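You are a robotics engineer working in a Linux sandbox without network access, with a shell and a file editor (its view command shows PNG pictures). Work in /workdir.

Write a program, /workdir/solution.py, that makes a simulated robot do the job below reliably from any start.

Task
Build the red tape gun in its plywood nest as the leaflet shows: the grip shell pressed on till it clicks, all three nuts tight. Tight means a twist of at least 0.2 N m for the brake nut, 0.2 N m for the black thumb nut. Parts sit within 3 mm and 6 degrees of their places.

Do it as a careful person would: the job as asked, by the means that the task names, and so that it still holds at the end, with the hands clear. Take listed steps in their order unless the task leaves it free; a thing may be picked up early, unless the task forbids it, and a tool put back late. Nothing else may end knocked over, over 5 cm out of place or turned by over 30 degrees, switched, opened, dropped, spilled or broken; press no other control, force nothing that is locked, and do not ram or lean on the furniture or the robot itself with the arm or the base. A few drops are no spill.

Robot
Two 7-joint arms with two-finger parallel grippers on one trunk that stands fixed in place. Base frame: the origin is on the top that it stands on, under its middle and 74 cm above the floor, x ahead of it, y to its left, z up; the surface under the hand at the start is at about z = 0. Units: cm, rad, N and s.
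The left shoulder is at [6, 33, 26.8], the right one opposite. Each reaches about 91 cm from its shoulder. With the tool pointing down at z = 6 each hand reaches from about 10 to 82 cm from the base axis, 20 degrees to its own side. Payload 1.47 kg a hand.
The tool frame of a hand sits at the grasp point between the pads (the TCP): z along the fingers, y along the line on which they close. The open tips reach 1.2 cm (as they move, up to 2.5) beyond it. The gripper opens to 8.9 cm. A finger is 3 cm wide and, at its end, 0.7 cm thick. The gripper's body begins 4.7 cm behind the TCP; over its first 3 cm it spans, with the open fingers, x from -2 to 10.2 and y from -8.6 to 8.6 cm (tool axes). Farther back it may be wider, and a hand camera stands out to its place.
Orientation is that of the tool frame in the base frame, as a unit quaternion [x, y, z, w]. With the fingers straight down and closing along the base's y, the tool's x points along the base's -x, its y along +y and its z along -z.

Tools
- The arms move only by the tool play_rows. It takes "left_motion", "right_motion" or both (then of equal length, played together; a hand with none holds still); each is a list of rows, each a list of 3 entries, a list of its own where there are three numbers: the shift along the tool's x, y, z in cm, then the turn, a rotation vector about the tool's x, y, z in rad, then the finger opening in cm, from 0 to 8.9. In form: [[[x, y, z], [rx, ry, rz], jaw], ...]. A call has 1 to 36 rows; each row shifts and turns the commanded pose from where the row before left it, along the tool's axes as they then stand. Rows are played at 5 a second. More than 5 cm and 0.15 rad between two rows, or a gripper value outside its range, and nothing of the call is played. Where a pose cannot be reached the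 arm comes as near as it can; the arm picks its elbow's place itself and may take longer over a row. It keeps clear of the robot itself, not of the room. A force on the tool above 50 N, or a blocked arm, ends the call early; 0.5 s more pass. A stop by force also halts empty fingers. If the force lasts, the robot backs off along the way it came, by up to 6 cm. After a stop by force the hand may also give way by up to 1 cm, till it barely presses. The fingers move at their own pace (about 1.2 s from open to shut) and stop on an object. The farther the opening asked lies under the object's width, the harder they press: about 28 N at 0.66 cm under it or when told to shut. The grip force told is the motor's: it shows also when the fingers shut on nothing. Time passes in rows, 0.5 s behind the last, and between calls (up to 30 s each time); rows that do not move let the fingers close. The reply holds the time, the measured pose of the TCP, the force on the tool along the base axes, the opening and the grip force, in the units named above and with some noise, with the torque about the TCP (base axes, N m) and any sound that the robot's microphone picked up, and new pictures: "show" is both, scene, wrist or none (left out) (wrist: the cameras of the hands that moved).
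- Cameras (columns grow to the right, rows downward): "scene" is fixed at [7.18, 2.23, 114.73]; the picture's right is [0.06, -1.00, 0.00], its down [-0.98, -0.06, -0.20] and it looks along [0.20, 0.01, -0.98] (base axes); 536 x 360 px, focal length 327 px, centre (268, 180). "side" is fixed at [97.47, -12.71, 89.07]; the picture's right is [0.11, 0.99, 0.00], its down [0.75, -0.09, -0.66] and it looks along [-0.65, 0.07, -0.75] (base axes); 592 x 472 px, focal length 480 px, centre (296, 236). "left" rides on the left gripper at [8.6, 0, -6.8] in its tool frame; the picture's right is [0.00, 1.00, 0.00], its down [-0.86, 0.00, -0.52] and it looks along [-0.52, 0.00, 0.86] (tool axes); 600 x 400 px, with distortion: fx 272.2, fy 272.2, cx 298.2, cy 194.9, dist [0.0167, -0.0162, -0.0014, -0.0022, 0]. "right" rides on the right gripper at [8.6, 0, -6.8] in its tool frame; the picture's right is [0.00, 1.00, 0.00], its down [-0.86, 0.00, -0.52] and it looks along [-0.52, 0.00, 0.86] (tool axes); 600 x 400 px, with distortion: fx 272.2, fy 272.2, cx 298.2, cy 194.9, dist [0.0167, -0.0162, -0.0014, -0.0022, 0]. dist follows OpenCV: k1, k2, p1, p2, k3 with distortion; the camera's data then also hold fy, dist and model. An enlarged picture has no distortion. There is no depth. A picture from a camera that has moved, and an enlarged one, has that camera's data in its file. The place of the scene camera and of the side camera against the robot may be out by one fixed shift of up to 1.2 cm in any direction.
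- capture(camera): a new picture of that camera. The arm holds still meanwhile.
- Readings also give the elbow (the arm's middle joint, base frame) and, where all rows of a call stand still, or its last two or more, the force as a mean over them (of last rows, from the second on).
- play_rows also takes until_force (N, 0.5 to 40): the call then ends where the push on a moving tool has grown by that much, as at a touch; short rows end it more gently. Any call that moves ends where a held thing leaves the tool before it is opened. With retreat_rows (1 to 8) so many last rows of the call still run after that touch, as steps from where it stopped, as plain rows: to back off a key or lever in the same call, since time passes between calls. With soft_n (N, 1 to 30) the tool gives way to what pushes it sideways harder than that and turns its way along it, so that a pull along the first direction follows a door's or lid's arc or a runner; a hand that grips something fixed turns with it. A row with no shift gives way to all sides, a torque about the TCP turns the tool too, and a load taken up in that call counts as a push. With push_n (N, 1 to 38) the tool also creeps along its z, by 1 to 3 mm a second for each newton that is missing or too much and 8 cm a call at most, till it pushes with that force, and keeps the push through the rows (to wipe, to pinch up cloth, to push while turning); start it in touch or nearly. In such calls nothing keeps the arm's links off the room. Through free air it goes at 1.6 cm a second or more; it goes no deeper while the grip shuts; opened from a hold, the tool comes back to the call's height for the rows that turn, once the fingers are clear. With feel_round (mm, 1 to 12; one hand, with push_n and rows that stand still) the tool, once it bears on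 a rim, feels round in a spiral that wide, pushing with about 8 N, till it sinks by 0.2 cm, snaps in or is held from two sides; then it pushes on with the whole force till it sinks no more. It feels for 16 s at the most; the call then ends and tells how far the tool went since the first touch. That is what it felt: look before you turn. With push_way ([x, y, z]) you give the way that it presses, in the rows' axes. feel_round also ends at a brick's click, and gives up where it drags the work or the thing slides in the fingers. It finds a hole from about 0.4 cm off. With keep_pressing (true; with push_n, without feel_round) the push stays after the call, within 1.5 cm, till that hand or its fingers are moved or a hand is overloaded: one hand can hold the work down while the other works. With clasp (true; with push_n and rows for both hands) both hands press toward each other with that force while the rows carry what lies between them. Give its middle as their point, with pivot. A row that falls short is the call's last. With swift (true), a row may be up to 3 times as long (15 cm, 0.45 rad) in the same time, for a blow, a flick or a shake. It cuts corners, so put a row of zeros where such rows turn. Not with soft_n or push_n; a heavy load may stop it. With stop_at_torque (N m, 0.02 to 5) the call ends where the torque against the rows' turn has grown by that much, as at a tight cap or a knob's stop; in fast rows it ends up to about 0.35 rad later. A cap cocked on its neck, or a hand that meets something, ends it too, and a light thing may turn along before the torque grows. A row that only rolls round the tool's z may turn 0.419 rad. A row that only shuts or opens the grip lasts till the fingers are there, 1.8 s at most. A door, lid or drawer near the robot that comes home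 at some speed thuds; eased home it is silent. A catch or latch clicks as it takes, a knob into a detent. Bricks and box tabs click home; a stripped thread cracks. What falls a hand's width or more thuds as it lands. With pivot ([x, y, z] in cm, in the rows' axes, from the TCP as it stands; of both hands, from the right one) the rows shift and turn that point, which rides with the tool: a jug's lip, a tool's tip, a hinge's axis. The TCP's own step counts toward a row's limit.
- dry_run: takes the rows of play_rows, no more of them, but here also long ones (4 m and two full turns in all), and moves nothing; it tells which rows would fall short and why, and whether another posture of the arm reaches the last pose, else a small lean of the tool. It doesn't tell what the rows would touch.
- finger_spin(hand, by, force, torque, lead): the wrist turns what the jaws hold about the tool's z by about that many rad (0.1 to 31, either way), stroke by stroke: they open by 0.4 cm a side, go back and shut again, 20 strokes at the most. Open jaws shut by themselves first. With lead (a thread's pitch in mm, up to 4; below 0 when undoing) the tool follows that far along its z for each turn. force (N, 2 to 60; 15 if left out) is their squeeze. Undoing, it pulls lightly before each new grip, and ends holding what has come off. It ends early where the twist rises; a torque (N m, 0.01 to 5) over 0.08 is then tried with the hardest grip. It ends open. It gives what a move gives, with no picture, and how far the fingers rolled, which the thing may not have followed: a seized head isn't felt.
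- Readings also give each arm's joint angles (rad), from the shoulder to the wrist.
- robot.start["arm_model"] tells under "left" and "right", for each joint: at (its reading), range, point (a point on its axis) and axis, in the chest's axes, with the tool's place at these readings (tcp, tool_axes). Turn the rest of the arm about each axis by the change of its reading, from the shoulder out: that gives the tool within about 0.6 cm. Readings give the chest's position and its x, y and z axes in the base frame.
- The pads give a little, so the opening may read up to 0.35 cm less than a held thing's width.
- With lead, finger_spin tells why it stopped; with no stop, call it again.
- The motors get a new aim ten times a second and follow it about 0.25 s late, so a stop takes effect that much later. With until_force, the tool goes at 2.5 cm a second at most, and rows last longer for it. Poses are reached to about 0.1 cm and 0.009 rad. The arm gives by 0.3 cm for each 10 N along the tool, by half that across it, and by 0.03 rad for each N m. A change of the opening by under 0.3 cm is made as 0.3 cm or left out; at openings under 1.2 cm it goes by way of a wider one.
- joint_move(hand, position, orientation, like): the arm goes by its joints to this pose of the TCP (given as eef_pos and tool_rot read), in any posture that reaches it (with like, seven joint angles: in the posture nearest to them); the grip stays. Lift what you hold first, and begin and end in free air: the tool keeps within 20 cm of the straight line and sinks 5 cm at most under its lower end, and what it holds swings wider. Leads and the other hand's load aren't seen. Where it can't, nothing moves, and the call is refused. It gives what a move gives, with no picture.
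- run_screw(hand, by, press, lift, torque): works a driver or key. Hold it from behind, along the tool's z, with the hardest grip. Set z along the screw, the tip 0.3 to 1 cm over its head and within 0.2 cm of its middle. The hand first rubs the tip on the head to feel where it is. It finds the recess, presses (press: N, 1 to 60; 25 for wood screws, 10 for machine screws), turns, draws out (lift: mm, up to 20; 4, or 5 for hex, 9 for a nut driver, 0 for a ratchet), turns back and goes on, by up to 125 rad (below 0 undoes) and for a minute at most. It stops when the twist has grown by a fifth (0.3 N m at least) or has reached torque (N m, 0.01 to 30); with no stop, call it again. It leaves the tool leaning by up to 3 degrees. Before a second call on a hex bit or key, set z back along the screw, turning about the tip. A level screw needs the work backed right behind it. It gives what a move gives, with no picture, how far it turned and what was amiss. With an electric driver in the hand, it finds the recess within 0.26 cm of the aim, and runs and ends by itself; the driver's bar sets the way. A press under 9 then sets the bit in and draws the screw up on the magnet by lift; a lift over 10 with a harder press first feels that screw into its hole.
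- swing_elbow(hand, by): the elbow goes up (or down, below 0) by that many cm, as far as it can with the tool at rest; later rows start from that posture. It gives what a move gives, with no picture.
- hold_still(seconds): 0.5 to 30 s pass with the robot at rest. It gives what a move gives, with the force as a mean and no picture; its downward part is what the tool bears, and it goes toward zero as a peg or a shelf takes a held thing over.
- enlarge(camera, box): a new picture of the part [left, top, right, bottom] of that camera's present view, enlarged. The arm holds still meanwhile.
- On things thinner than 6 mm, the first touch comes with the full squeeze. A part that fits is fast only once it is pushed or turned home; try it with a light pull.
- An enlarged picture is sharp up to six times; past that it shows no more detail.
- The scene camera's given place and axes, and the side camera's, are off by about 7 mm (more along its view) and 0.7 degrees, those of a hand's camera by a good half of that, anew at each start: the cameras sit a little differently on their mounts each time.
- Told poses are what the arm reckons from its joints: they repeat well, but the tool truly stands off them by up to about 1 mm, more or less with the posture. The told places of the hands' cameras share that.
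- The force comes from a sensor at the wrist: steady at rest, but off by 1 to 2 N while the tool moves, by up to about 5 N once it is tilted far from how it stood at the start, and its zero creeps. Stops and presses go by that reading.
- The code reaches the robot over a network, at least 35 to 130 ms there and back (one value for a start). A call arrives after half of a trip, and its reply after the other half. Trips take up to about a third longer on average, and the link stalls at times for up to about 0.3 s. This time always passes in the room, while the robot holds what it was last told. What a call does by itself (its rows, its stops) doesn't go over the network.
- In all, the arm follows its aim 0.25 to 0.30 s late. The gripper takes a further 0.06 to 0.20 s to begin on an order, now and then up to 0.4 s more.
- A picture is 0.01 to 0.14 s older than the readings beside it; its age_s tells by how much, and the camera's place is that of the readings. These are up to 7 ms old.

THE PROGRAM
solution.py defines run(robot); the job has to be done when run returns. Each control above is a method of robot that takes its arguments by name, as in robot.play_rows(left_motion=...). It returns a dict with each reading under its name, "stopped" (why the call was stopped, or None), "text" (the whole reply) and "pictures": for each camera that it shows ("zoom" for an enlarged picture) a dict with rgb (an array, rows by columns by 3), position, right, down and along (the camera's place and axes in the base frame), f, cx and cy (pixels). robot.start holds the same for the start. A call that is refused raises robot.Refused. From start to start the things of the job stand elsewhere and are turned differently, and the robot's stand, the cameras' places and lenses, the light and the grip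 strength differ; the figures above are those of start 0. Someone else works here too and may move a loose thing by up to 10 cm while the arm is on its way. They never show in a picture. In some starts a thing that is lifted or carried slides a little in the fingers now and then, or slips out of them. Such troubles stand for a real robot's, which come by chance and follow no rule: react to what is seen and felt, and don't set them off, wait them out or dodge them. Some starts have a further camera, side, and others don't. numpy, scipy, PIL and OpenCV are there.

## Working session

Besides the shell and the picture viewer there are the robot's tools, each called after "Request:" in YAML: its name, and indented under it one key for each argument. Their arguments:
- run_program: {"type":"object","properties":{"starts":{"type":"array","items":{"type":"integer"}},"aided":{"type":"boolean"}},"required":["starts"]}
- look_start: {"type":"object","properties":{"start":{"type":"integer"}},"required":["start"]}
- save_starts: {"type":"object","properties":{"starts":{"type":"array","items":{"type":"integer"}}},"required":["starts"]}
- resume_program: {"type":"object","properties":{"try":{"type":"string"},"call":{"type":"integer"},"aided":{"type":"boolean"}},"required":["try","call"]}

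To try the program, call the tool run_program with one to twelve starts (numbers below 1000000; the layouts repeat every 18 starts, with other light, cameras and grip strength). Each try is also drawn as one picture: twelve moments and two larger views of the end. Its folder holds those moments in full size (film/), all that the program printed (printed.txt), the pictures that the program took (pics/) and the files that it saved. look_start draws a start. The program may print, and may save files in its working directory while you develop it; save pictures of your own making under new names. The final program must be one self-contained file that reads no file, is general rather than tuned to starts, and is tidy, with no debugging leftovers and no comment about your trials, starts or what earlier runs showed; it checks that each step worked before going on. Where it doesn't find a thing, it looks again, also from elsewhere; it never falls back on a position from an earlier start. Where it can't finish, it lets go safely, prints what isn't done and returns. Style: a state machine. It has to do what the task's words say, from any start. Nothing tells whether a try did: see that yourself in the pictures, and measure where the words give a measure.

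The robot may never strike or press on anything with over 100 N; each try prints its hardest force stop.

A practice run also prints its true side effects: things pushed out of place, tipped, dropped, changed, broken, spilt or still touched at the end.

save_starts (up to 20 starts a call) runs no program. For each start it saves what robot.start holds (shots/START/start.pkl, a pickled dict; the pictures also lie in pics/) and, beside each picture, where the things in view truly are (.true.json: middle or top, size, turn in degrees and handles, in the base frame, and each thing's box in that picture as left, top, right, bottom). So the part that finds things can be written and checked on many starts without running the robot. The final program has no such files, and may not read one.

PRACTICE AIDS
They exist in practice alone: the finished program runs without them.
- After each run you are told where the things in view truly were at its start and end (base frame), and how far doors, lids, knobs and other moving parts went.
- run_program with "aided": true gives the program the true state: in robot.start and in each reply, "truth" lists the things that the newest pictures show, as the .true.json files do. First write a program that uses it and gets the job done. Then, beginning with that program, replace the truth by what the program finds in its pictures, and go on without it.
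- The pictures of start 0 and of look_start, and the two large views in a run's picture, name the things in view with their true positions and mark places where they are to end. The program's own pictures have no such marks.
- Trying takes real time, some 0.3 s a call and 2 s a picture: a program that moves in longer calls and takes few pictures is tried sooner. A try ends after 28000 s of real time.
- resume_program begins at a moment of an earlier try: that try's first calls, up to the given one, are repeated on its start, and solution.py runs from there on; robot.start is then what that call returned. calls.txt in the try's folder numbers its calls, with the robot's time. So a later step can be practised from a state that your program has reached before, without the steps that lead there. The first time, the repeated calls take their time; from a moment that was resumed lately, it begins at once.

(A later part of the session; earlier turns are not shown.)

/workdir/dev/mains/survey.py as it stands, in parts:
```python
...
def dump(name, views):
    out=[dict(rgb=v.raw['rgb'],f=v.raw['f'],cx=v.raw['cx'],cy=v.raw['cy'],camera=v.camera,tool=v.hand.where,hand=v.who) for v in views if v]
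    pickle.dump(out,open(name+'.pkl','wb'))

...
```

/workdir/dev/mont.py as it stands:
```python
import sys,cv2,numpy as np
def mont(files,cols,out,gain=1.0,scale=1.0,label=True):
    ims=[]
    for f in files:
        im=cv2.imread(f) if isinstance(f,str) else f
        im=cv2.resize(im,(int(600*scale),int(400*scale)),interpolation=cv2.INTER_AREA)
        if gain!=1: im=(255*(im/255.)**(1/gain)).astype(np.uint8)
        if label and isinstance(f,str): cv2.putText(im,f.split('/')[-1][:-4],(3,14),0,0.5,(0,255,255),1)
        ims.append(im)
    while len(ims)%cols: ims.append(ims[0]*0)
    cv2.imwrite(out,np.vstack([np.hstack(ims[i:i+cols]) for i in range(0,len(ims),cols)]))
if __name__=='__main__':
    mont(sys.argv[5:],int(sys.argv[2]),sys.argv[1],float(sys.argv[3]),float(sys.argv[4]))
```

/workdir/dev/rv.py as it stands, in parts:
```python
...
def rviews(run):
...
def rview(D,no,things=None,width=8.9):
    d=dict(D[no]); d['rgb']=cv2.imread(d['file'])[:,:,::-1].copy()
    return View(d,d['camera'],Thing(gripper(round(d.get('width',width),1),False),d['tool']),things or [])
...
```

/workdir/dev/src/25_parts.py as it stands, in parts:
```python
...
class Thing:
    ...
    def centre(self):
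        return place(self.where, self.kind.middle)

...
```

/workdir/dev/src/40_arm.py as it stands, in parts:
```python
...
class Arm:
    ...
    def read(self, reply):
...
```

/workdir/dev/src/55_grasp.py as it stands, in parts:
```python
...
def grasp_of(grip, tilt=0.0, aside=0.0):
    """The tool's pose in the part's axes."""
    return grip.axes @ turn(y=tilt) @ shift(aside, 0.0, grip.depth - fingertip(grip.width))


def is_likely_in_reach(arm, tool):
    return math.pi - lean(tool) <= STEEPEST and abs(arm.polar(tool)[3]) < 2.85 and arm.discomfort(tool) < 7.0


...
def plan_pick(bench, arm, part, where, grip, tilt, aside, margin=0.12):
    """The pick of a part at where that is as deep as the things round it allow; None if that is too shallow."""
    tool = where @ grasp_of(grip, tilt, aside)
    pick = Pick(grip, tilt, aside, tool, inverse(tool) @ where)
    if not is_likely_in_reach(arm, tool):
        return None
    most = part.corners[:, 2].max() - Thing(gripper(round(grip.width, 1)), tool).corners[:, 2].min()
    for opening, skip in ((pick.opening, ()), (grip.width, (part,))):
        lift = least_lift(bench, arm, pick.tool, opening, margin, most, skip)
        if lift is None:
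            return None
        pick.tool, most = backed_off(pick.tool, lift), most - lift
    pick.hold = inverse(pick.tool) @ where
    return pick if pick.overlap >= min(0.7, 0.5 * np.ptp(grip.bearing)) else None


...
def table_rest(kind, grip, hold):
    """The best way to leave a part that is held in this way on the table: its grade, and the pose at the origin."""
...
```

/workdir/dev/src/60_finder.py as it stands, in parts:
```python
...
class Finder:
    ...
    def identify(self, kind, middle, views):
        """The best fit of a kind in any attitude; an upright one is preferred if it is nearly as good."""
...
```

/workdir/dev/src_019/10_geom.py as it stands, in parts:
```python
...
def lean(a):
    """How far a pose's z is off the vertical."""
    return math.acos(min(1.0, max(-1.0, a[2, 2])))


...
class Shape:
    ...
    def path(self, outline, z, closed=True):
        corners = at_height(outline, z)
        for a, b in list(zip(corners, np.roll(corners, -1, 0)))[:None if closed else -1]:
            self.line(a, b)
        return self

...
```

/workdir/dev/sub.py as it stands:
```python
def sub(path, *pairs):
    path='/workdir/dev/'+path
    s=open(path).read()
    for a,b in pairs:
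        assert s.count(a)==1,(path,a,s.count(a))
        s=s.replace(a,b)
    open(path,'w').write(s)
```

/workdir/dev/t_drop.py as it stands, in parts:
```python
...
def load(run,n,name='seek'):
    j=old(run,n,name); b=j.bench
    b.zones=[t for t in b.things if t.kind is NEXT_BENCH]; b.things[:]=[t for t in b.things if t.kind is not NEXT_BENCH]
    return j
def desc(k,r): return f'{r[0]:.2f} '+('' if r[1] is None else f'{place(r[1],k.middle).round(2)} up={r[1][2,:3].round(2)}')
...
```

```bash
cd /workdir && sed -n 1,260p dev/src/70_job.py
```

```text
# ---------------------------------------------------------------- the job, as a state machine

HOVER = 7.0
MOST_TROUBLES, MOST_APPROACHES, MOST_REMEDIES = 8, 14, 3
IN_HAND = (0.12, 0.04, 0.04, 0.008, 0.02, 0.015)
SLID_IN_HAND = (0.6, 0.06, 0.6, 0.02, 0.25, 0.03)
ON_PIN = (0.08, 0.08, 0.3, 0.02, 0.02, 0.15)
SNAP_FORCE, NUDGE_FORCE, NUT_TORQUE = 46.0, 8.0, 0.32
THREAD_LENGTH = 0.55


@dataclass
class Step:
    """A part's seat in the frame's axes and the height of its underside when it first meets the frame.

    straddle is the opening at which the fingertips can press on the part; a nut has a pitch (mm).
    """
    kind: Kind
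    seat: np.ndarray
    entry: float
    straddle: float = 0.0
    pitch: float = 0.0

    @property
    def height(self):
        return self.seat[2, 3]

    @property
    def is_fastened(self):
        return self.kind is SHELL or self.pitch > 0.0


def on_pins(pins, height):
    return shift(*pins[0], height) @ turn(z=math.atan2(*np.subtract(pins[1], pins[0])[::-1]))


STEPS = (
    Step(SHELL, shift(*GRIP_MIDDLE, GRIP_TOP + 0.05) @ turn(z=math.pi / 2), 3.5),
    Step(WIPER, on_pins(WIPER_PINS, NEST_TOP - 0.05), THIN_PIN_TOP),
    Step(GUIDE, on_pins(GUIDE_PINS, FRAME_TOP), THIN_PIN_TOP),
    Step(ROLLER, shift(*ROLLER_PIN, FRAME_TOP), ROLLER_PIN_TOP, 1.2),
    *(Step(SLEEVE, shift(*post, FRAME_TOP), POST_TOP, 0.9) for post in POSTS),
    Step(PLATE, shift(*ROLLER_PIN, 6.4), POST_TOP, 1.5),
    *(Step(THUMB_NUT, shift(*post, 6.7), POST_TOP, pitch=1.0) for post in POSTS),
    Step(PAD, shift(*SPINDLE, FRAME_TOP), SPINDLE_TOP, 1.5),
    Step(HUB, shift(*SPINDLE, 1.6), SPINDLE_TOP, 1.3),
    Step(ROLL, shift(*SPINDLE, 1.75), 4.55),
    Step(SPRING, shift(*SPINDLE, 5.6), SPINDLE_TOP, 1.05),
    Step(WASHER, shift(*SPINDLE, 6.8), SPINDLE_TOP, 1.2),
    Step(BRAKE_NUT, shift(*SPINDLE, 7.2), SPINDLE_TOP, pitch=1.25),
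)


def around(thing, margin):
    return np.vstack([thing.corners + margin * way for way in (*np.eye(3), *-np.eye(3))])


class Job:
    """Each state is a method that gives the next state.

    Once:      start, find_frame, calibrate, take_stock
    Each part: choose_part, (seek), approach, locate, grasp, (set_down), carry, align, engage, lower, let_go,
               inspect, (snap, tighten, loosen, nudge)
    Otherwise: recover, give_up, finish, report
    """

    def __init__(self, robot):
        self.robot, self.bench = robot, Bench(robot)
        self.finder = Finder(self.bench)
        self.is_stocked, self.done, self.doubts = False, 0, []
        self.arm = self.pick = self.landing = self.after_grasp = None
        self.begin_step(None)

    def begin_step(self, part):
        self.part, self.failed_picks = part, []
        self.troubles = self.approaches = self.remedies = 0
        self.is_placed = self.is_fast = False

    @property
    def step(self):
        return STEPS[self.done]

    @property
    def frame(self):
        return self.finder.frame

    @property
    def seat(self):
        return self.frame.where @ self.landing.where

    # ---- getting to know the bench

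    def start(self):
        for arm in self.bench.arms:
            arm.follow([shift(-3.0, 0.0, HIGH_HEIGHT - arm.tool[2, 3]) @ arm.tool])
        return self.find_frame

    def find_frame(self):
        self.finder.find_frame(self.troubles)
        return self.calibrate

    def calibrate(self):
        for arm in self.bench.by_nearness(self.frame.centre):
            if not arm.calibrated:
                self.finder.calibrate(arm, self.troubles)
        return self.take_stock

    def take_stock(self):
        self.finder.take_stock()
        if self.finder.missing() and self.finder.rounds < 3:
            return self.take_stock
        self.is_stocked = True
        return self.choose_part

    # ---- fetching a part

    def choose_part(self):
        if self.done == len(STEPS):
            return self.finish
        self.begin_step(next((part for part in self.finder.loose if part.kind is self.step.kind), None))
        return self.approach if self.part else self.seek

    def seek(self):
        """Look for a part that is not where it was, or that has not shown yet."""
        finder, kind = self.finder, self.step.kind
        if not self.part:
            finder.take_stock()
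            self.part = next((part for part in finder.loose if part.kind is kind), None)
        elif not finder.find_again(self.part):
            raise Trouble(f"the {kind.name} was not found again")
        if not self.part:
            raise Trouble(f"the {kind.name} was not found")
        self.is_placed = False
        return self.approach

    def fitters(self):
        """The arms that may put the part on: those that are neither folded up nor stretched out there, if any."""
        seat = self.frame.where @ self.step.seat
        arms = self.bench.by_nearness(seat[:, 3])
        return [arm for arm in arms if 24.0 < arm.polar(seat)[0] < 71.0] or arms

    def seatings(self, arm, pick):
        is_fit = pick.grip.exact and arm in self.fitters()
        rests = turned_alike(self.step.kind, self.frame.where @ self.step.seat) if is_fit else ()
        return landings(self.bench, arm, self.part, pick.grip, pick.hold, rests, MOST_DROP)

    def plans(self):
        """Picks, each with its arm and the state to follow it: straight to the seat, or by way of the table."""
        part = self.part
        arms = self.bench.by_nearness(part.centre, self.frame.centre)
        options = functools.lru_cache(maxsize=None)(functools.partial(picks, self.bench, part=part))

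        def leaves_it(grade):
            return lambda _, pick: table_rest(part.kind, pick.grip, pick.hold)[0] == grade

        stages = [(self.carry, self.seatings, SLOPES[:1]), (self.set_down, leaves_it(STANDS), SLOPES),
                  (self.carry, self.seatings, SLOPES[1:])]
        stages += [(self.set_down, leaves_it(grade), SLOPES) for grade in (RIGHTS_ITSELF, LIES_ON_SIDE, LIES_ANYHOW)]
        for state, suits, choices in stages:
            for slopes, arm in itertools.product(choices, arms):
                untried = (pick for pick in options(arm, slopes=slopes) if not self.has_failed(pick))
                for pick in itertools.islice((pick for pick in untried if suits(arm, pick)), 4):
                    yield arm, pick, state

    def has_failed(self, pick):
        return any(distance(pick.tool, tool) < 0.4 and angle_between(pick.tool, tool) < 0.2
                   for tool in self.failed_picks)

    def approach(self):
        self.approaches += 1
        if self.approaches > MOST_APPROACHES:
            return self.give_up
        for arm, pick, state in self.plans():
            self.bench.call_on(arm)
            arm.jaw = pick.opening
            if self.bench.travel(arm, backed_off(pick.tool, HOVER), [pick.tool]):
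                self.arm, self.pick, self.after_grasp, self.is_placed = arm, pick, state, False
                self.part.where = pick.tool @ pick.hold
                return self.locate
        self.failed_picks.clear()
        raise Trouble(f"no hand can take the {self.part.kind.name}")

    def clear_height(self):
        """How far above its grasp the hand's tips are clear of the part."""
        tips = Thing(gripper(round(self.pick.opening, 1)), self.pick.tool).corners[:, 2].min()
        return self.part.corners[:, 2].max() + 1.0 - tips

    def locate(self):
        """Look at the part from the hover and again from just above it: it may have been moved."""
        arm, part = self.arm, self.part
        for is_near in (False, True):
            if is_near:
                arm.move([backed_off(self.pick.tool, self.clear_height())])
            view = self.bench.view(arm, around(part, 1.2))
            where, score = fit(part.kind, part.where, [view], STANDING, (0.3, 0.2, 0.1, 0.05, 0.03))
            if score < 0.5 * part.kind.clarity:
                return self.seek
            part.where, old = where, self.pick
            self.pick = plan_pick(self.bench, arm, part, where, old.grip, old.tilt, old.aside, margin=0.1)
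            if not self.pick:
                self.pick = old
                self.failed_picks.append(old.tool)
                return self.approach
        return self.grasp

    def check_grip(self):
        if not self.is_gripping():
            raise Trouble(f"the {self.part.kind.name} is not between the fingers")

    def is_gripping(self):
        return -0.45 < self.arm.width - self.pick.grip.width < 0.25

    def grasp(self):
        arm, part, pick = self.arm, self.part, self.pick
        self.failed_picks.append(pick.tool)
        arm.move([backed_off(pick.tool, self.clear_height() - 0.5)])
        arm.follow([pick.tool], step=0.4, until_force=5.0)
        missed = place(inverse(arm.tool), pick.tool[:3, 3])
        if np.linalg.norm(missed) > 0.3:
            raise Trouble(f"the fingers met something on their way to the {part.kind.name}")
        pick.hold = shift(missed[0], 0.0, missed[2]) @ pick.hold
        arm.set_jaw(0.0)
        self.check_grip()
        self.failed_picks.pop()
        arm.load, arm.hold, arm.heard = part, pick.hold, ""
        arm.rise(HOVER)
        return self.after_grasp

    def sight_load(self):
        """See how the part lies in the hand, where it may have slid; gives the view and whether it was seen."""
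        self.check_grip()
        arm, part = self.arm, self.part
        view = self.bench.view(arm, np.vstack([around(part, 0.8), part.corners - 2.0 * UP]))
        expected = arm.tool @ self.pick.hold
        where, score = fit(part.kind, expected, [view], IN_HAND, (0.12, 0.07, 0.04, 0.025), arm.tool)
        slid, better = fit(part.kind, expected, [view], SLID_IN_HAND, (0.4, 0.25, 0.12, 0.07, 0.04, 0.025), arm.tool)
        is_seen = max(score, better) > 0.4 * part.kind.clarity
        if is_seen and better > score + 0.08:
            where, self.pick.hold = slid, inverse(arm.tool) @ slid
        if is_seen:
            arm.hold, part.where = inverse(arm.tool) @ where, where
        return view, is_seen

    def release(self):
        self.arm.load = None
        self.arm.set_jaw(self.pick.grip.width + RELEASE_PLAY)
        self.arm.rise(HOVER)

    def put_aside(self):
        """Leave the part on a free spot of the table, upright if the hold allows it; false if there is no way."""
        bench, arm, part, grip = self.bench, self.arm, self.part, self.pick.grip
        self.sight_load()
        grade, rest = table_rest(part.kind, grip, arm.hold)
        (_, right), (_, left) = self.finder.area
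        area = ((14.0, right + 6.0), (58.0, left - 6.0))
        radius = part.kind.radius * (1.0 if grade == STANDS else 1.4)
        takers = [arm] if arm in self.fitters() else [arm, self.fitters()[0]]
        for spot in bench.free_spots(takers, area, radius, self.frame.centre)[:12]:
```

```bash
cd /workdir && sed -n 260,520p dev/src/70_job.py; cat dev/logger.py dev/mains/dev.py dev/t_drop.py dev/build.py dev/rv.py dev/sub.py
```

```text
        for spot in bench.free_spots(takers, area, radius, self.frame.centre)[:12]:
            rests = [shift(*spot) @ turn(z=yaw) @ rest for yaw in np.arange(16) * FULL_TURN / 16]
            for landing in landings(bench, arm, part, grip, arm.hold, rests, MOST_DROP_ON_TABLE + 0.1)[:3]:
                tool = backed_off(landing.where @ inverse(arm.hold), landing.drop)
                if bench.travel(arm, shift(z=1.5) @ tool, [tool]):
                    arm.follow([shift(z=-0.1) @ tool], step=0.2, until_force=3.0)
                    self.release()
                    part.where = landing.where
                    return True
        return False

    def set_down(self):
        """Put the part down, to take it anew."""
        if not self.put_aside():
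            raise Trouble(f"there is no free spot for the {self.part.kind.name}")
        return self.approach if lean(self.part.where) < 0.01 and not self.troubles else self.seek

    # ---- putting a part on

    def carry(self):
        arm = self.arm
        for landing in self.seatings(arm, self.pick)[:6]:
            tool = landing.where @ inverse(arm.hold)
            hover = shift(z=self.step.entry + 2.0 - self.step.height) @ tool
            if self.bench.travel(arm, hover, [shift(z=landing.drop) @ tool]):
                self.landing = Landing(inverse(self.frame.where) @ landing.where, landing.drop)
                return self.align
        return self.set_down

    def align(self):
        """Bring the part just above its pin, by pictures of both: the frame has play in its pocket."""
        arm, entry = self.arm, self.step.entry
        for gaps in ((1.2, 0.7), (0.3,)):
            close, is_seen = self.sight_load()
            if not is_seen:
                raise Trouble(f"the {self.part.kind.name} does not show as it should in the hand")
            self.finder.follow_frame([close, self.bench.view(arm, self.frame.corners)])
            for gap in gaps:
                arm.move([shift(z=entry + gap - self.seat[2, 3]) @ self.seat @ inverse(arm.hold)])
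        return self.engage

    def sink(self, underside, step, force):
        """Move the part straight toward this height till it meets something; gives the height reached."""
        arm = self.arm
        arm.follow([shift(z=underside - (arm.aim @ arm.hold)[2, 3]) @ arm.aim], step=step, until_force=force)
        self.check_grip()
        return self.part.where[2, 3]

    def engage(self):
        step = self.step
        if self.sink(max(step.height, step.entry - 0.7), 0.15, 3.5) > step.entry - 0.3:
            self.arm.feel_for_hole(3.0)
        self.sight_load()
        if self.part.where[2, 3] > step.entry - 0.3 or lean(self.part.where) > 0.15:
            raise Trouble(f"the {step.kind.name} did not go on")
        return self.lower

    def lower(self):
        """Take the part down as far as the fingers can go; it may catch where a thread ends."""
        step = self.step
        goal = step.height + (THREAD_LENGTH if step.pitch else self.landing.drop)
        for attempt in range(4):
            reached = self.sink(goal, 0.3, 5.0)
            if reached < goal + (0.6 if step.is_fastened else 0.3) or attempt == 3:
                break
            if attempt == 2:
                self.arm.feel_for_hole(1.5)
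            else:
                self.sink(min(step.entry - 0.3, reached + 0.3), 0.3, 5.0)
        return self.let_go

    def let_go(self):
        self.is_placed = True
        self.release()
        return self.inspect

    # ---- checking a part, and making it fast

    def sight_placed(self):
        """Find the part at any height on its pin, from two sides or more; false if it is not there."""
        part, step, seat = self.part, self.step, self.seat
        part.where, toward = seat, heading(self.arm.tool)
        points = np.vstack([around(part, 1.2), part.corners + (step.entry - step.height) * UP])
        views = []
        for sides in ((0.0, 1.6), (-1.6, 0.8)):
            looks = (self.bench.look(self.arm, points, 8.0 + np.ptp(points[:, 2]) / 2, toward + side, 0.66)
                     for side in sides)
            views += filter(None, looks)
            trials = [(0.0, None)]
            for above in np.arange(0.0, step.entry - step.height + 0.1, 0.45):
                where, score = fit(part.kind, shift(z=above) @ seat, views, ON_PIN, (0.2, 0.1, 0.05, 0.03))
                if np.linalg.norm((where - seat)[:2, 3]) < 0.4 and where[2, 3] > seat[2, 3] - 0.3:
                    trials.append((score * (0.9 if above else 1.0), where))
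            score, where = max(trials, key=lambda trial: trial[0])
            if score > 0.45 * part.kind.clarity:
                part.where = where
                return True
        return False

    def inspect(self):
        step = self.step
        if not self.sight_placed() and not self.is_fast:
            return self.seek
        is_home = self.part.where[2, 3] < self.seat[2, 3] + 0.25 and lean(self.part.where) < 0.08
        if is_home and self.is_fast == step.is_fastened:
            return self.next_part
        self.remedies += 1
        if self.remedies > MOST_REMEDIES and self.is_fast:
            self.doubts.append(f"the {step.kind.name} is fast, but seems to sit too high")
            return self.next_part
        if step.pitch:
            return self.give_up if self.remedies > MOST_REMEDIES else self.loosen if self.is_fast else self.tighten
        if self.remedies > MOST_REMEDIES:
            self.remedies = 0
            return self.approach
        return self.snap if step.kind is SHELL else self.nudge

    def go_above(self, tools, opening):
        """Take the hand above the handiest of these poses; gives that pose."""
        bench, arm = self.bench, self.arm
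        arm.jaw = opening
        tools = [tool for tool in tools if is_likely_in_reach(arm, tool)]
        for tool in sorted(tools, key=lambda tool: strain(bench, arm, tool, opening, (self.part,)))[:4]:
            above = self.step.entry + 1.5 + fingertip(opening) - tool[2, 3]
            if bench.travel(arm, shift(z=max(2.5, above)) @ tool, [tool]):
                return tool
        raise Trouble(f"the hand found no way to the {self.part.kind.name}")

    def touch_top(self, along, force):
        """Bring the fingertips down on the part, along from its grip, till they push with this force."""
        part, step = self.part, self.step
        spot = part.kind.grips[0].axes[:2, 3] + (along, 0.0)
        top = place(part.where, (*spot, 2 * part.kind.middle[2])) + fingertip(step.straddle) * UP
        ways = [heading(self.seat @ grip.axes) for grip in part.kind.grips if grip.exact]
        tool = self.go_above([pointing_down(top, way) for way in ways], step.straddle)
        self.arm.follow([shift(z=self.seat[2, 3] - part.where[2, 3] - 0.2) @ tool], step=0.25, until_force=force)

    def nudge(self):
        self.touch_top(0.0, NUDGE_FORCE)
        self.arm.rise(HOVER)
        return self.inspect

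    def snap(self):
        """Press on the shell ever harder till it clicks: in its middle, or else over one of its studs."""
        arm = self.arm
        self.touch_top((0.0, STUD_SPAN, -STUD_SPAN)[self.remedies - 1], 5.0)
        arm.heard = "" if self.is_fast else arm.heard
        for _ in range(14):
            if "snap" in arm.heard or arm.force[2] > SNAP_FORCE:
                break
            deeper = min(0.3, 0.035 * (SNAP_FORCE + 1.5 - arm.force[2]))
            arm.play([shift(*(0.01 * arm.force[:2]), -deeper) @ arm.aim] * 3)
        self.is_fast = self.is_fast or "snap" in arm.heard
        arm.rise(HOVER)
        return self.inspect

    def straddle_nut(self):
        """Set the open fingers round the nut on its thread; gives the tool's pose."""
        grip = self.part.kind.grips[0]
        tcp = place(self.part.where, grasp_of(grip)[:3, 3]) + 0.15 * UP
        tool = self.go_above([pointing_down(tcp, way) for way in np.arange(12) * FULL_TURN / 12], grip.width + 1.2)
        self.arm.follow([tool], step=0.4, until_force=5.0)
        if distance(self.arm.tool, tool) > 0.4:
            raise Trouble(f"the fingers met something on their way to the {self.part.kind.name}")
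        return tool

    def tighten(self):
        arm, step = self.arm, self.step
        tool = self.straddle_nut()
        lowest = tool[2, 3] + self.seat[2, 3] - self.part.where[2, 3] + 0.2
        for _ in range(5):
            reply = arm.read(self.robot.finger_spin(hand=arm.hand, by=20.0, force=20.0, torque=NUT_TORQUE,
                                                    lead=step.pitch))
            self.is_fast = "rose to the torque" in (reply["stopped"] or "")
            if self.is_fast:
                break
            arm.move([pointing_down((*tool[:2, 3], max(lowest, arm.tool[2, 3])), heading(arm.tool))])
        arm.rise(HOVER)
        return self.inspect

    def loosen(self):
        """Back off a nut that got tight before it was home, so that it can start afresh."""
        self.straddle_nut()
        self.is_fast = False
        self.arm.read(self.robot.finger_spin(hand=self.arm.hand, by=-12.0, force=40.0, lead=-self.step.pitch))
        self.arm.set_jaw(self.arm.jaw)
        self.arm.rise(HOVER)
        return self.inspect

    def next_part(self):
        self.finder.loose.remove(self.part)
        self.part.where = self.seat
        self.done += 1
        return self.choose_part

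    # ---- troubles, and the end

    def after_trouble(self, state, trouble):
        print(f"Trouble in {state.__name__}: {trouble}")
        self.troubles += 1
        if state in (self.give_up, self.finish):
            return self.finish if state == self.give_up else self.report
        if self.troubles > MOST_TROUBLES:
            return self.give_up
        return self.recover if self.is_stocked else state

    def recover(self):
        """Lift the hand clear, and go on from what it holds."""
        arm = self.bench.working
        if arm.load and self.is_gripping():
            arm.rise(3.0)
            return self.carry if self.troubles % 2 else self.set_down
        if arm.load:
            arm.load.where, arm.load = shift(z=-arm.load.corners[:, 2].min()) @ arm.load.where, None
        arm.set_jaw(max(arm.jaw, self.pick.opening if self.pick else 0.0))
        arm.rise(max(0.0, min(HOVER, CRUISE_HEIGHT - arm.tool[2, 3])))
        return self.inspect if self.is_placed else self.seek

    def give_up(self):
        """Put down what is held, where it does no harm."""
        arm = self.bench.working
        if arm and arm.load:
            arm.follow([shift(z=HOVER) @ arm.tool], step=1.0)
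            if not (self.is_gripping() and self.put_aside()):
                arm.follow([shift(z=-arm.load.corners[:, 2].min()) @ arm.tool], step=0.5, until_force=4.0)
                self.release()
        return self.finish

    def finish(self):
        for arm in self.bench.arms:
            self.bench.park(arm)
        return self.report

    def report(self):
        missing = [step.kind.name for step in STEPS[self.done:]]
        print(f"Not done, still to fit: {', '.join(missing)}." if missing else "The tape gun is built.")
        for doubt in self.doubts:
            print(f"In doubt: {doubt}.")


def run(robot):
    job = Job(robot)
    state = job.start
    while state:
        try:
            state = state()
        except (Trouble, robot.Refused) as trouble:
            state = job.after_trouble(state, trouble)

import pickle as _pk
class Logged:
    """dev only: records every call and reply"""
    def __init__(s,robot):
        s._r=robot; s.start=robot.start; s.Refused=robot.Refused; s._f=open('log.pkl','wb'); s._n=0; s.t=0
        s._dump('start',{},robot.start)
    def _dump(s,name,k,r):
        q={a:b for a,b in r.items() if a!='pictures'}
        q['pictures']={c:{a:b for a,b in p.items() if a!='rgb'} for c,p in r.get('pictures',{}).items()}
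        q['n']=s._n; s.t=r.get('t',s.t)
        _pk.dump((name,k,q),s._f); s._f.flush()
    def __getattr__(s,name):
        fn=getattr(s._r,name)
        def call(**k):
            try: r=fn(**k)
            except s.Refused as e:
                s._dump(name,k,{'refused':str(e)}); print('   refused',name,str(e)[:200]); raise
            s._n+=1; s._dump(name,k,r)
            for key in r:
                if 'sound' in key or 'heard' in key: print('   SOUND',key,r[key])
            return r
        return call

import pickle, time, io, base64, os, traceback
np.set_printoptions(suppress=True,linewidth=200,precision=3)
G=globals()
class P(pickle.Pickler):
    def persistent_id(s,o):
        if isinstance(o,Logged): return ('robot',)
        if isinstance(o,type) and G.get(o.__name__) is o and o.__module__==Job.__module__: return ('g',o.__name__)
        if isinstance(o,Kind):
            for k,v in G.items():
                if v is o: return ('g',k)
        if isinstance(o,np.ndarray) and o.ndim==3 and o.dtype==np.uint8: return ('z',o.shape)
class U(pickle.Unpickler):
    def persistent_load(s,p): return s.robot if p[0]=='robot' else G[p[1]] if p[0]=='g' else np.zeros(p[1],np.uint8)
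NOW={'state':'','n':0,'view':0}
_vi=View.__init__
def _v(self,picture,*a):
    _vi(self,picture,*a); self.raw=picture; self.no=NOW['view']; NOW['view']+=1
    with open('views.pkl','ab') as f:
        pickle.dump(dict(no=self.no,state=NOW['n'],f=picture['f'],cx=picture['cx'],cy=picture['cy'],camera=self.camera,tool=self.hand.where,
                     width=NOW.get('width',8.9)),f)
View.__init__=_v
_bv=Bench.view
def bv(s,arm,pts): NOW['width']=arm.width; return _bv(s,arm,pts)
Bench.view=bv
_fit=fit
def fit(kind,where,views,spread,blurs=(0.2,0.1,0.05,0.03),axes=None):
    w,sc=_fit(kind,where,views,spread,blurs,axes)
    if spread is ON_PIN: NOW.setdefault('pin',[]).append((sc,w,views))
    elif NOW['state'] not in QUIET:
        R=np.eye(3) if axes is None else axes[:3,:3]
        d=R.T@(place(w,kind.middle)-place(where,kind.middle)); r=R.T@where[:3,:3]@rotation_between(where,w)
        print(f'   fit {kind.name} v{views[0].no} s={sc:.2f} d={d.round(2)} r={r.round(3)}')
        overlay(kind,w,views[0])
    return w,sc
def overlay(kind,w,v):
        im=np.clip(255*(v.raw['rgb']/255.)**0.7,0,255).astype(np.uint8)[:,:,::-1].copy() if not hasattr(v,'im') else v.im
        for u,vv in v.visible_edges(kind.shape,w)[1]: cv2.circle(im,(int(round(u*16)),int(round(vv*16))),10,(0,255,0) if kind is not FRAME else (255,255,0),-1,cv2.LINE_AA,4)
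        cv2.putText(im,f"v{v.no} {NOW['state']}",(3,14),0,.5,(0,255,255),1); v.im=im; cv2.imwrite(f'fit_{v.no:03d}.jpg',im)
_sp=Job.sight_placed
def sp(j):
    NOW['pin']=[]; r=_sp(j); P=NOW.pop('pin'); w=j.part.where
    if P and P[-1][2]:
        overlay(j.part.kind,w,P[-1][2][0]); overlay(j.part.kind,w,P[-1][2][-1])
        print(f"   fit {j.part.kind.name} v{P[-1][2][0].no} s={max([p[0] for p in P if p[1] is w]+[0]):.2f} d={(w-j.seat)[:3,3].round(2)} r=[{lean(w):.3f}] all:",' '.join(f'{p[0]:.2f}@{p[1][2,3]-j.seat[2,3]:.1f}' for p in sorted(P,key=lambda p:-p[0])[:6]))
    return r
Job.sight_placed=sp
_ap=Job.approach
def approach(j):
    r=_ap(j)
    if r==j.locate: p=j.pick; print(f'   pick {j.arm.hand} w={p.grip.width:.2f} tilt={p.tilt:.2f} aside={p.aside:.2f} overlap={p.overlap:.2f} tcp={p.tool[:3,3].round(1)} -> {j.after_grasp.__name__}')
    return r
Job.approach=approach
_fh=Arm.feel_for_hole
def fh(s,w):
    a=s.tool[:3,3].copy(); _fh(s,w); print('   FEEL moved',(s.tool[:3,3]-a).round(2),'in tool axes',((s.tool[:3,3]-a)@s.tool[:3,:3]).round(2),s._stop)
Arm.feel_for_hole=fh
_rd=Arm.read
def rd(s,reply):
    s._stop=(reply.get('stopped') or '')[:110]; _rd(s,reply)
    if 'fingers rolled' in reply: print('   spin',reply['fingers rolled'],s.tool[:3,3].round(2),s._stop)
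    elif NOW['state']=='snap' and s.force[2]>4: print('   press',s.tool[2,3],s.force)
    return reply
Arm.read=rd
QUIET=('find_frame','calibrate','take_stock','seek')
_follow=Arm.follow
def follow(s,wp,step=4.0,**o):
    r=_follow(s,wp,step,**o)
    if NOW['state'] in ('engage','lower','set_down','nudge') or r:
        print(f'   mv {s.hand[0]} to z={wp[-1][2,3]:.2f} err={(s.tool[:3,3]-wp[-1][:3,3]).round(2)} rot={(wp[-1][:3,:3]@rotation_between(wp[-1],s.tool)).round(3)} F={s.force} w={s.width} {"TOUCH" if r and "as much as was asked" in r else r or ""}')
    return r
Arm.follow=follow
_search=Finder.search
def search(s,kind,*a):
    t=time.process_time(); p=_search(s,kind,*a); print('   search',kind.name,None if p is None else (place(p,kind.middle).round(1),round(lean(p),2)),round(time.process_time()-t)); return p
Finder.search=search
_conf=Finder.confirm
def conf(s,kind,w):
    t=time.process_time(); r=_conf(s,kind,w); print('   confirm',kind.name,w.round(1),round(r[0],2),r[1] is not None and (place(r[1],kind.middle).round(1),r[1][2,:3].round(2)),f"v{NOW['view']-1} {time.process_time()-t:.0f}s"); return r
Finder.confirm=conf
_cal=calibrate
def calibrate(views,frame,mount):
    m,w,sc=_cal(views,frame,mount); print('   calib',len(views),(inverse(CAMERA_MOUNT)@m)[:3,3].round(2),rotation_between(CAMERA_MOUNT,m).round(3),w[:3,3].round(2),round(heading(w),4),round(sc,2)); return m,w,sc
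def run(robot):
    import sys
    out=sys.stdout; sys.stdout=open('out.txt','w')
    try: run2(robot)
    except Exception: traceback.print_exc(file=sys.stdout); print('CRASH')
    sys.stdout.close(); sys.stdout=out
    print(''.join([l[:160].rstrip()+'\n' for l in open('out.txt') if l.startswith(('TROUBLE','CRASH','The tape','Not done','In doubt'))][-8:]),'last:',NOW['state'],NOW['n'])
def run2(robot):
    robot=Logged(robot)
    if RESUME:
        u=U(io.BytesIO(base64.b64decode(RESUME))); u.robot=robot; job,name,robot._n=u.load(); state=getattr(job,name)
        r=robot.hold_still(seconds=0.5)
        PATCH(job)
        for a in job.bench.arms: a.read(r)
    else:
        job=Job(robot); state=job.start
    while state:
        name=state.__name__; NOW['state']=name; NOW['n']=robot._n
        with open(f'st_{robot._n:04d}_{name}.pkl','wb') as f: P(f).dump((job,name,robot._n))
        print(f'[{robot._n} t={robot.t} cpu={time.process_time():.0f}] {name} {job.step.kind.name if job.done<len(STEPS) else ""}',flush=True)
        if STOP(job,name): break
        try: state=state()
        except (Trouble,robot.Refused) as e:
            print('TROUBLE',job.step.kind.name if job.done<len(STEPS) else '',name,str(e)[:110])
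            if not RECOVER: break
            state=job.after_trouble(state,e)
exec(open('/workdir/dev/t_plan.py').read().split("if __name__")[0])
def load(run,n,name='seek'):
    j=old(run,n,name); b=j.bench
    b.zones=[t for t in b.things if t.kind is NEXT_BENCH]; b.things[:]=[t for t in b.things if t.kind is not NEXT_BENCH]
    return j
def desc(k,r): return f'{r[0]:.2f} '+('' if r[1] is None else f'{place(r[1],k.middle).round(2)} up={r[1][2,:3].round(2)}')
if __name__=='__main__':
  for run,n,mid in (('runs/019_start6',343,(36.5,-26.1,2.3)),('runs/019_start3',254,(26,26.2,1)),('runs/019_start1',321,(35.5,-63.5,1))):
    j=load(run,n); D=rviews(run); j.bench.things.remove(j.part); k=j.part.kind
    nos=[d['no'] for d in D if d['state']==n]
    V=[rview(D,i,j.bench.things) for i in nos[:5]]
    t=time.time()
    for c in j.finder.candidates(k,V[:3],(np.array(mid[:2])-15,np.array(mid[:2])+15)): print('   cand',desc(k,c),round(time.time()-t))
    for a in (UPRIGHT,*k.attitudes): print('   att',desc(k,j.finder.match(k,V[3:],np.array(mid)*[1,1,0],[a])))
    t=time.time(); r=j.finder.identify(k,np.array(mid),V[3:]); print(run,k.name,desc(k,r),round(time.time()-t))
    j.part.where=r[1]; j.bench.things.append(j.part); j.failed_picks=[]
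    t=time.time()
    for arm,p,st in itertools.islice(j.plans(),6):
        g,rest=table_rest(k,p.grip,p.hold)
        print(f'  {arm.hand} w={p.grip.width:.2f} at={p.grip.axes[:2,3].round(1)} tilt={p.tilt:.2f} aside={p.aside:.2f} overlap={p.overlap:.2f} slope={math.pi-lean(p.tool):.2f} tcp={p.tool[:3,3].round(1)} head={heading(p.tool):.2f} -> {st.__name__} grade {g} lean {lean(rest):.2f} {time.time()-t:.1f}s')
"""build.py -> final; build.py dev [resume=PATH.pkl] [stop=EXPR] [patch=CODE] [recover=0]"""
import sys,glob,os,base64
src=''.join(open(f).read() for f in sorted(glob.glob('/workdir/dev/src/*.py')))
if len(sys.argv)>1:
    o=dict(a.split('=',1) for a in sys.argv[2:])
    res=base64.b64encode(open(glob.glob(o['resume'])[0],'rb').read()).decode() if 'resume' in o else ''
    src+=f"\nRESUME={res!r}\nRECOVER={o.get('recover','1')}\nSTOP=lambda job,name: {o.get('stop','False')}\ndef PATCH(job): {o.get('patch','pass')}\n"
    if 'extra' in o: src+=open(o['extra']).read()
    src+=open('/workdir/dev/logger.py').read()+'\n'+open(f'/workdir/dev/mains/{sys.argv[1]}.py').read()
compile(src,'solution.py','exec')
open('/workdir/solution.py','w').write(src); print(len(src.splitlines()),'lines')
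exec(open('/workdir/dev/lib.py').read())
import pickle,io
np.set_printoptions(suppress=True,linewidth=200,precision=3)
def rviews(run):
    D=[]; f=open(f'{run}/views.pkl','rb')
    while True:
        try: D.append(pickle.load(f))
        except EOFError: break
    files=sorted(glob.glob(f'{run}/pics/*_zoom.png'),key=lambda f:int(os.path.basename(f).split('_')[0]))
    files=files[len(files)-len(D):]
    for d,fn in zip(D,files): d['file']=fn
    return D
def rview(D,no,things=None,width=8.9):
    d=dict(D[no]); d['rgb']=cv2.imread(d['file'])[:,:,::-1].copy()
    return View(d,d['camera'],Thing(gripper(round(d.get('width',width),1),False),d['tool']),things or [])
class U(pickle.Unpickler):
    def persistent_load(s,p): return None if p[0]=='robot' else globals()[p[1]] if p[0]=='g' else np.zeros(p[1],np.uint8)
def rstate(run,n,name='*'):
    return U(open(glob.glob(f'{run}/st_{n:04d}_{name}.pkl')[0],'rb')).load()[0]
def sub(path, *pairs):
    path='/workdir/dev/'+path
    s=open(path).read()
    for a,b in pairs:
        assert s.count(a)==1,(path,a,s.count(a))
        s=s.replace(a,b)
    open(path,'w').write(s)
```

```bash
cd /workdir && cat dev/t_plan.py dev/lib.py && cat > dev/t_guide.py <<'EOF'
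exec(open('/workdir/dev/t_drop.py').read().split("if __name__=='__main__':\n  for")[0])
run,n,mid=('runs/019_start3',254,(26,26.2,1))
j=load(run,n); D=rviews(run); j.bench.things.remove(j.part); k=j.part.kind
nos=[d['no'] for d in D if d['state']==n]
V=[rview(D,i,j.bench.things) for i in nos[:5]]
r=j.finder.identify(k,np.array(mid),V[3:]); print(desc(k,r)); print(r[1])
j.part.where=r[1]; j.bench.things.append(j.part); j.failed_picks=[]
pickle.dump(r[1],open('dev/guide_pose.pkl','wb'))
part=j.part
for t in j.bench.things: print(t.kind.name,t.centre.round(1))
for arm in j.bench.arms[:1]:
  for gi,grip in enumerate(k.grips):
    ups=(part.where@grip.axes)[2,:3]; print(gi,grip.width,ups.round(2))
    if abs(ups[1])>0.55: continue
    for slope in (0,.3,-.3,.6,-.6,.8,-.8,1,-1):
        tilt=math.atan2(-ups[0],-ups[2])+slope
        for share in (0,1,-1):
            tool=part.where@grasp_of(grip,tilt,share*grip.slack)
            p=plan_pick(j.bench,arm,part,part.where,grip,tilt,share*grip.slack)
            print('   ',slope,share,is_likely_in_reach(arm,tool),None if p is None else (round(p.overlap,2),table_rest(k,grip,p.hold)[0],round(lean(table_rest(k,grip,p.hold)[1]),2)))
EOF
python dev/t_guide.py
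```

```text
exec(open('/workdir/dev/rv.py').read())
import time
def old(run,n,name='*'):
    j=rstate(run,n,name)
    j.__dict__.setdefault('failed_picks',[])
    return j
def show(j,n=4):
    t=time.time()
    for arm,p,st in itertools.islice(j.plans(),n):
        print(f'  {arm.hand} w={p.grip.width:.2f} tilt={p.tilt:.2f} aside={p.aside:.2f} overlap={p.overlap:.2f} slope={math.pi-lean(p.tool):.2f} tcp={p.tool[:3,3].round(1)} head={heading(p.tool):.2f} -> {st.__name__} {time.time()-t:.1f}s')
if __name__=='__main__':
    for run,n in (('runs/016_start1',426),('runs/016_start3',346)):
        j=old(run,n,'approach'); print(run,j.part.kind.name,j.part.centre); show(j,6)
    for f in sorted(glob.glob('runs/016_start5/st_*_approach.pkl')):
        j=old('runs/016_start5',int(f.split('st_')[1][:4]),'approach'); print(j.part.kind.name); show(j,1)
import sys,glob; sys.path.insert(0,'/workdir/dev')
for _f in sorted(glob.glob('/workdir/dev/src/*.py')): exec(compile(open(_f).read(),_f,'exec'))
from pio import *
from mont import mont
def toolpose(r,h): return pose(Rotation.from_quat(r[h+'_tool_rot']).as_matrix(),r[h+'_eef_pos'])
def canvas(view,up=1):
    im=np.clip(255*(view.rgb/255)**0.75,0,255).astype(np.uint8)[:,:,::-1].copy()
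    return cv2.resize(im,None,fx=up,fy=up) if up!=1 else im
def draw(view,shape,where,up=1,im=None,col=(0,255,0)):
    if im is None: im=canvas(view,up)
    _,px,_,_=view.visible_edges(shape,where)
    for u,v in (px+0.5)*up-0.5: cv2.circle(im,(int(round(u*16)),int(round(v*16))),12,col,-1,cv2.LINE_AA,4)
    return im
0.63 [26.02 26.24  1.08] up=[ 0. -1. -0.]
[[ 0.871  0.005 -0.491 25.754]
 [ 0.491 -0.003  0.871 23.218]
 [ 0.002 -1.    -0.005  0.482]
 [ 0.     0.     0.     1.   ]]
pole [ 0.  0. 30.]
arm foot [ 6. 33. 15.]
arm foot [  6. -33.  15.]
frame [ 37.8 -16.1   4.9]
nest [ 36.5 -17.    0.5]
leaflet [ 61.3 -13.7  13.1]
peg board [36.7 10.   1.1]
side plate [ 44.8 -40.9   1.3]
plate rest [ 45.  -41.    0.6]
tape roll [ 13.4 -49.8   2.4]
tape hub [ 21.3 -19.6   2. ]
tape wiper [ 43.3 -26.7   3.8]
brake pad [28.2 15.9  2. ]
brake nut [ 37.8 -36.6   0.8]
brass washer [28.6  4.   2. ]
black thumb nut [ 41.3 -51.4   0.8]
black thumb nut [ 55.2 -41.9   0.8]
grip shell [ 32.7 -10.1   3.5]
spacer sleeve [23.3 -8.4  2.6]
spacer sleeve [51.1  7.9  0.6]
rubber roller [14.3  3.7  2.5]
brake spring [33.6 12.7  1.7]
tape guide [26.  26.2  1.1]
0 1.1 [-0. -1.  0.]
1 1.1 [0. 1. 0.]
2 4.54 [-1.  0.  0.]
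    0 0 True (np.float64(2.8), np.int64(2), 1.58)
    0 1 True (np.float64(1.82), np.int64(2), 1.58)
    0 -1 True (np.float64(2.8), np.int64(2), 1.58)
    0.3 0 True (np.float64(0.96), np.int64(2), 1.58)
    0.3 1 True (np.float64(0.94), np.int64(2), 1.58)
    0.3 -1 True (np.float64(0.98), np.int64(2), 1.58)
    -0.3 0 False None
    -0.3 1 False None
    -0.3 -1 False None
    0.6 0 True None
    0.6 1 True None
    0.6 -1 True None
    -0.6 0 False None
    -0.6 1 False None
    -0.6 -1 False None
    0.8 0 True None
    0.8 1 True None
    0.8 -1 True None
    -0.8 0 False None
    -0.8 1 True None
    -0.8 -1 False None
    1 0 True None
    1 1 True None
    1 -1 True None
    -1 0 True None
    -1 1 True None
    -1 -1 True None
3 4.54 [ 1. -0.  0.]
    0 0 True (np.float64(2.8), np.int64(2), 1.58)
    0 1 True (np.float64(2.8), np.int64(2), 1.58)
    0 -1 True (np.float64(1.82), np.int64(2), 1.58)
    0.3 0 False None
    0.3 1 False None
    0.3 -1 False None
    -0.3 0 True (np.float64(0.96), np.int64(2), 1.58)
    -0.3 1 True (np.float64(0.98), np.int64(2), 1.58)
    -0.3 -1 True (np.float64(0.94), np.int64(2), 1.58)
    0.6 0 False None
    0.6 1 False None
    0.6 -1 False None
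    -0.6 0 True None
    -0.6 1 True None
    -0.6 -1 True None
    0.8 0 False None
    0.8 1 False None
    0.8 -1 True None
    -0.8 0 True None
    -0.8 1 True None
    -0.8 -1 True None
    1 0 True None
    1 1 True None
    1 -1 True None
    -1 0 True None
    -1 1 True None
    -1 -1 True None
4 5.0 [ 0. -0.  1.]
    0 0 True (np.float64(0.84), np.int64(2), 1.57)
    0 1 True (np.float64(0.84), np.int64(2), 1.57)
    0 -1 True (np.float64(0.84), np.int64(2), 1.57)
    0.3 0 True None
    0.3 1 True (np.float64(0.74), np.int64(2), 1.57)
    0.3 -1 True None
    -0.3 0 False None
    -0.3 1 False None
    -0.3 -1 True (np.float64(0.74), np.int64(2), 1.57)
    0.6 0 True None
    0.6 1 True (np.float64(0.76), np.int64(2), 1.57)
    0.6 -1 True None
    -0.6 0 False None
    -0.6 1 False None
    -0.6 -1 False None
    0.8 0 True None
    0.8 1 True (np.float64(0.66), np.int64(2), 1.57)
    0.8 -1 True None
    -0.8 0 True None
    -0.8 1 True None
    -0.8 -1 True None
    1 0 True None
    1 1 True (np.float64(0.6), np.int64(2), 1.57)
    1 -1 True None
    -1 0 True None
    -1 1 True None
    -1 -1 True None
5 5.0 [ 0.  0. -1.]
    0 0 True (np.float64(0.86), np.int64(2), 1.57)
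    0 1 True (np.float64(0.86), np.int64(2), 1.57)
    0 -1 True (np.float64(0.86), np.int64(2), 1.57)
    0.3 0 False None
    0.3 1 True (np.float64(0.76), np.int64(2), 1.57)
    0.3 -1 False None
    -0.3 0 True None
    -0.3 1 True None
    -0.3 -1 True (np.float64(0.76), np.int64(2), 1.57)
    0.6 0 False None
    0.6 1 False None
    0.6 -1 False None
    -0.6 0 True None
    -0.6 1 True None
    -0.6 -1 True (np.float64(0.78), np.int64(2), 1.57)
    0.8 0 True None
    0.8 1 True (np.float64(0.68), np.int64(2), 1.57)
    0.8 -1 True None
    -0.8 0 True None
    -0.8 1 True None
    -0.8 -1 True None
    1 0 True None
    1 1 True (np.float64(0.62), np.int64(2), 1.57)
    1 -1 True None
    -1 0 True None
    -1 1 True None
    -1 -1 True None
```

```bash
cd /workdir && python - <<'EOF'
import sys; sys.path.insert(0,'dev')
from sub import sub
sub('src/55_grasp.py',("pick.overlap >= min(0.7, 0.5 * np.ptp(grip.bearing))","pick.overlap >= min(0.5, 0.5 * np.ptp(grip.bearing))"))
EOF
python dev/t_drop.py 2>&1 | grep -v "cand\|att"; python dev/build.py dev
```

```text
runs/019_start6 grip shell 0.76 [ 36.37 -26.16   2.38] up=[ 0.    0.01 -1.  ] 6
  right w=3.40 at=[-3.7  0. ] tilt=4.14 aside=0.00 overlap=1.50 slope=1.00 tcp=[ 36.7 -31.4   3.9] head=1.65 -> set_down grade 1 lean 1.22 5.9s
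  right w=3.40 at=[-3.7  0. ] tilt=4.14 aside=0.50 overlap=1.60 slope=1.00 tcp=[ 36.7 -31.2   3.9] head=1.65 -> set_down grade 1 lean 1.22 5.9s
  right w=3.40 at=[-2.  0.] tilt=4.14 aside=0.00 overlap=1.50 slope=1.00 tcp=[ 36.6 -29.7   3.9] head=1.65 -> set_down grade 1 lean 1.22 5.9s
  right w=3.40 at=[-3.7  0. ] tilt=4.14 aside=1.00 overlap=1.46 slope=1.00 tcp=[ 36.7 -30.9   4.1] head=1.65 -> set_down grade 1 lean 1.22 5.9s
  right w=3.40 at=[-3.7  0. ] tilt=3.44 aside=0.00 overlap=1.58 slope=0.30 tcp=[ 36.6 -30.4   4.1] head=1.64 -> set_down grade 2 lean 1.87 5.9s
  right w=3.40 at=[-3.7  0. ] tilt=-3.44 aside=0.00 overlap=1.58 slope=0.30 tcp=[ 36.6 -30.4   4.1] head=-1.51 -> set_down grade 2 lean 1.87 5.9s
runs/019_start3 tape guide 0.63 [26.02 26.24  1.08] up=[ 0. -1. -0.] 4
  right w=4.54 at=[1.7 0. ] tilt=1.28 aside=0.00 overlap=0.94 slope=0.30 tcp=[25.3 27.4  2.9] head=2.08 -> set_down grade 1 lean 0.28 3.5s
  right w=4.54 at=[1.7 0. ] tilt=1.28 aside=-0.50 overlap=0.96 slope=0.30 tcp=[25.6 27.   2.9] head=2.08 -> set_down grade 1 lean 0.28 3.5s
  right w=4.54 at=[1.7 0. ] tilt=1.28 aside=0.50 overlap=0.86 slope=0.30 tcp=[25.1 27.9  2.9] head=2.08 -> set_down grade 1 lean 0.28 3.5s
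  right w=4.54 at=[1.7 0. ] tilt=1.28 aside=-1.00 overlap=0.96 slope=0.30 tcp=[25.8 26.6  2.9] head=2.08 -> set_down grade 1 lean 0.28 3.5s
  right w=4.54 at=[1.7 0. ] tilt=1.58 aside=0.00 overlap=2.80 slope=0.00 tcp=[25.5 27.2  2.5] head=2.08 -> set_down grade 2 lean 1.58 3.5s
  right w=4.54 at=[1.7 0. ] tilt=1.58 aside=0.50 overlap=2.32 slope=0.00 tcp=[25.2 27.6  2.5] head=2.08 -> set_down grade 2 lean 1.58 3.5s
runs/019_start1 grip shell 0.64 [ 35.5  -63.44   0.91] up=[ 0. -0.  1.] 3
  right w=3.40 at=[2. 0.] tilt=0.00 aside=0.00 overlap=1.06 slope=0.00 tcp=[ 35.2 -61.5   3.1] head=-1.43 -> carry grade 0 lean 0.00 0.3s
  right w=3.40 at=[2. 0.] tilt=-0.00 aside=0.00 overlap=1.22 slope=0.00 tcp=[ 35.2 -61.5   2.9] head=1.71 -> carry grade 0 lean 0.00 0.3s
  right w=3.40 at=[2. 0.] tilt=0.00 aside=0.50 overlap=1.06 slope=0.00 tcp=[ 35.3 -62.    3.1] head=-1.43 -> carry grade 0 lean 0.00 0.3s
  right w=3.40 at=[2. 0.] tilt=0.00 aside=-0.50 overlap=1.06 slope=0.00 tcp=[ 35.1 -61.    3.1] head=-1.43 -> carry grade 0 lean 0.00 0.3s
  right w=3.40 at=[2. 0.] tilt=0.00 aside=0.00 overlap=1.06 slope=0.00 tcp=[ 35.2 -61.5   3.1] head=-1.43 -> set_down grade 0 lean 0.00 0.3s
  right w=3.40 at=[2. 0.] tilt=-0.00 aside=0.00 overlap=1.22 slope=0.00 tcp=[ 35.2 -61.5   2.9] head=1.71 -> set_down grade 0 lean 0.00 0.3s
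2143 lines
```

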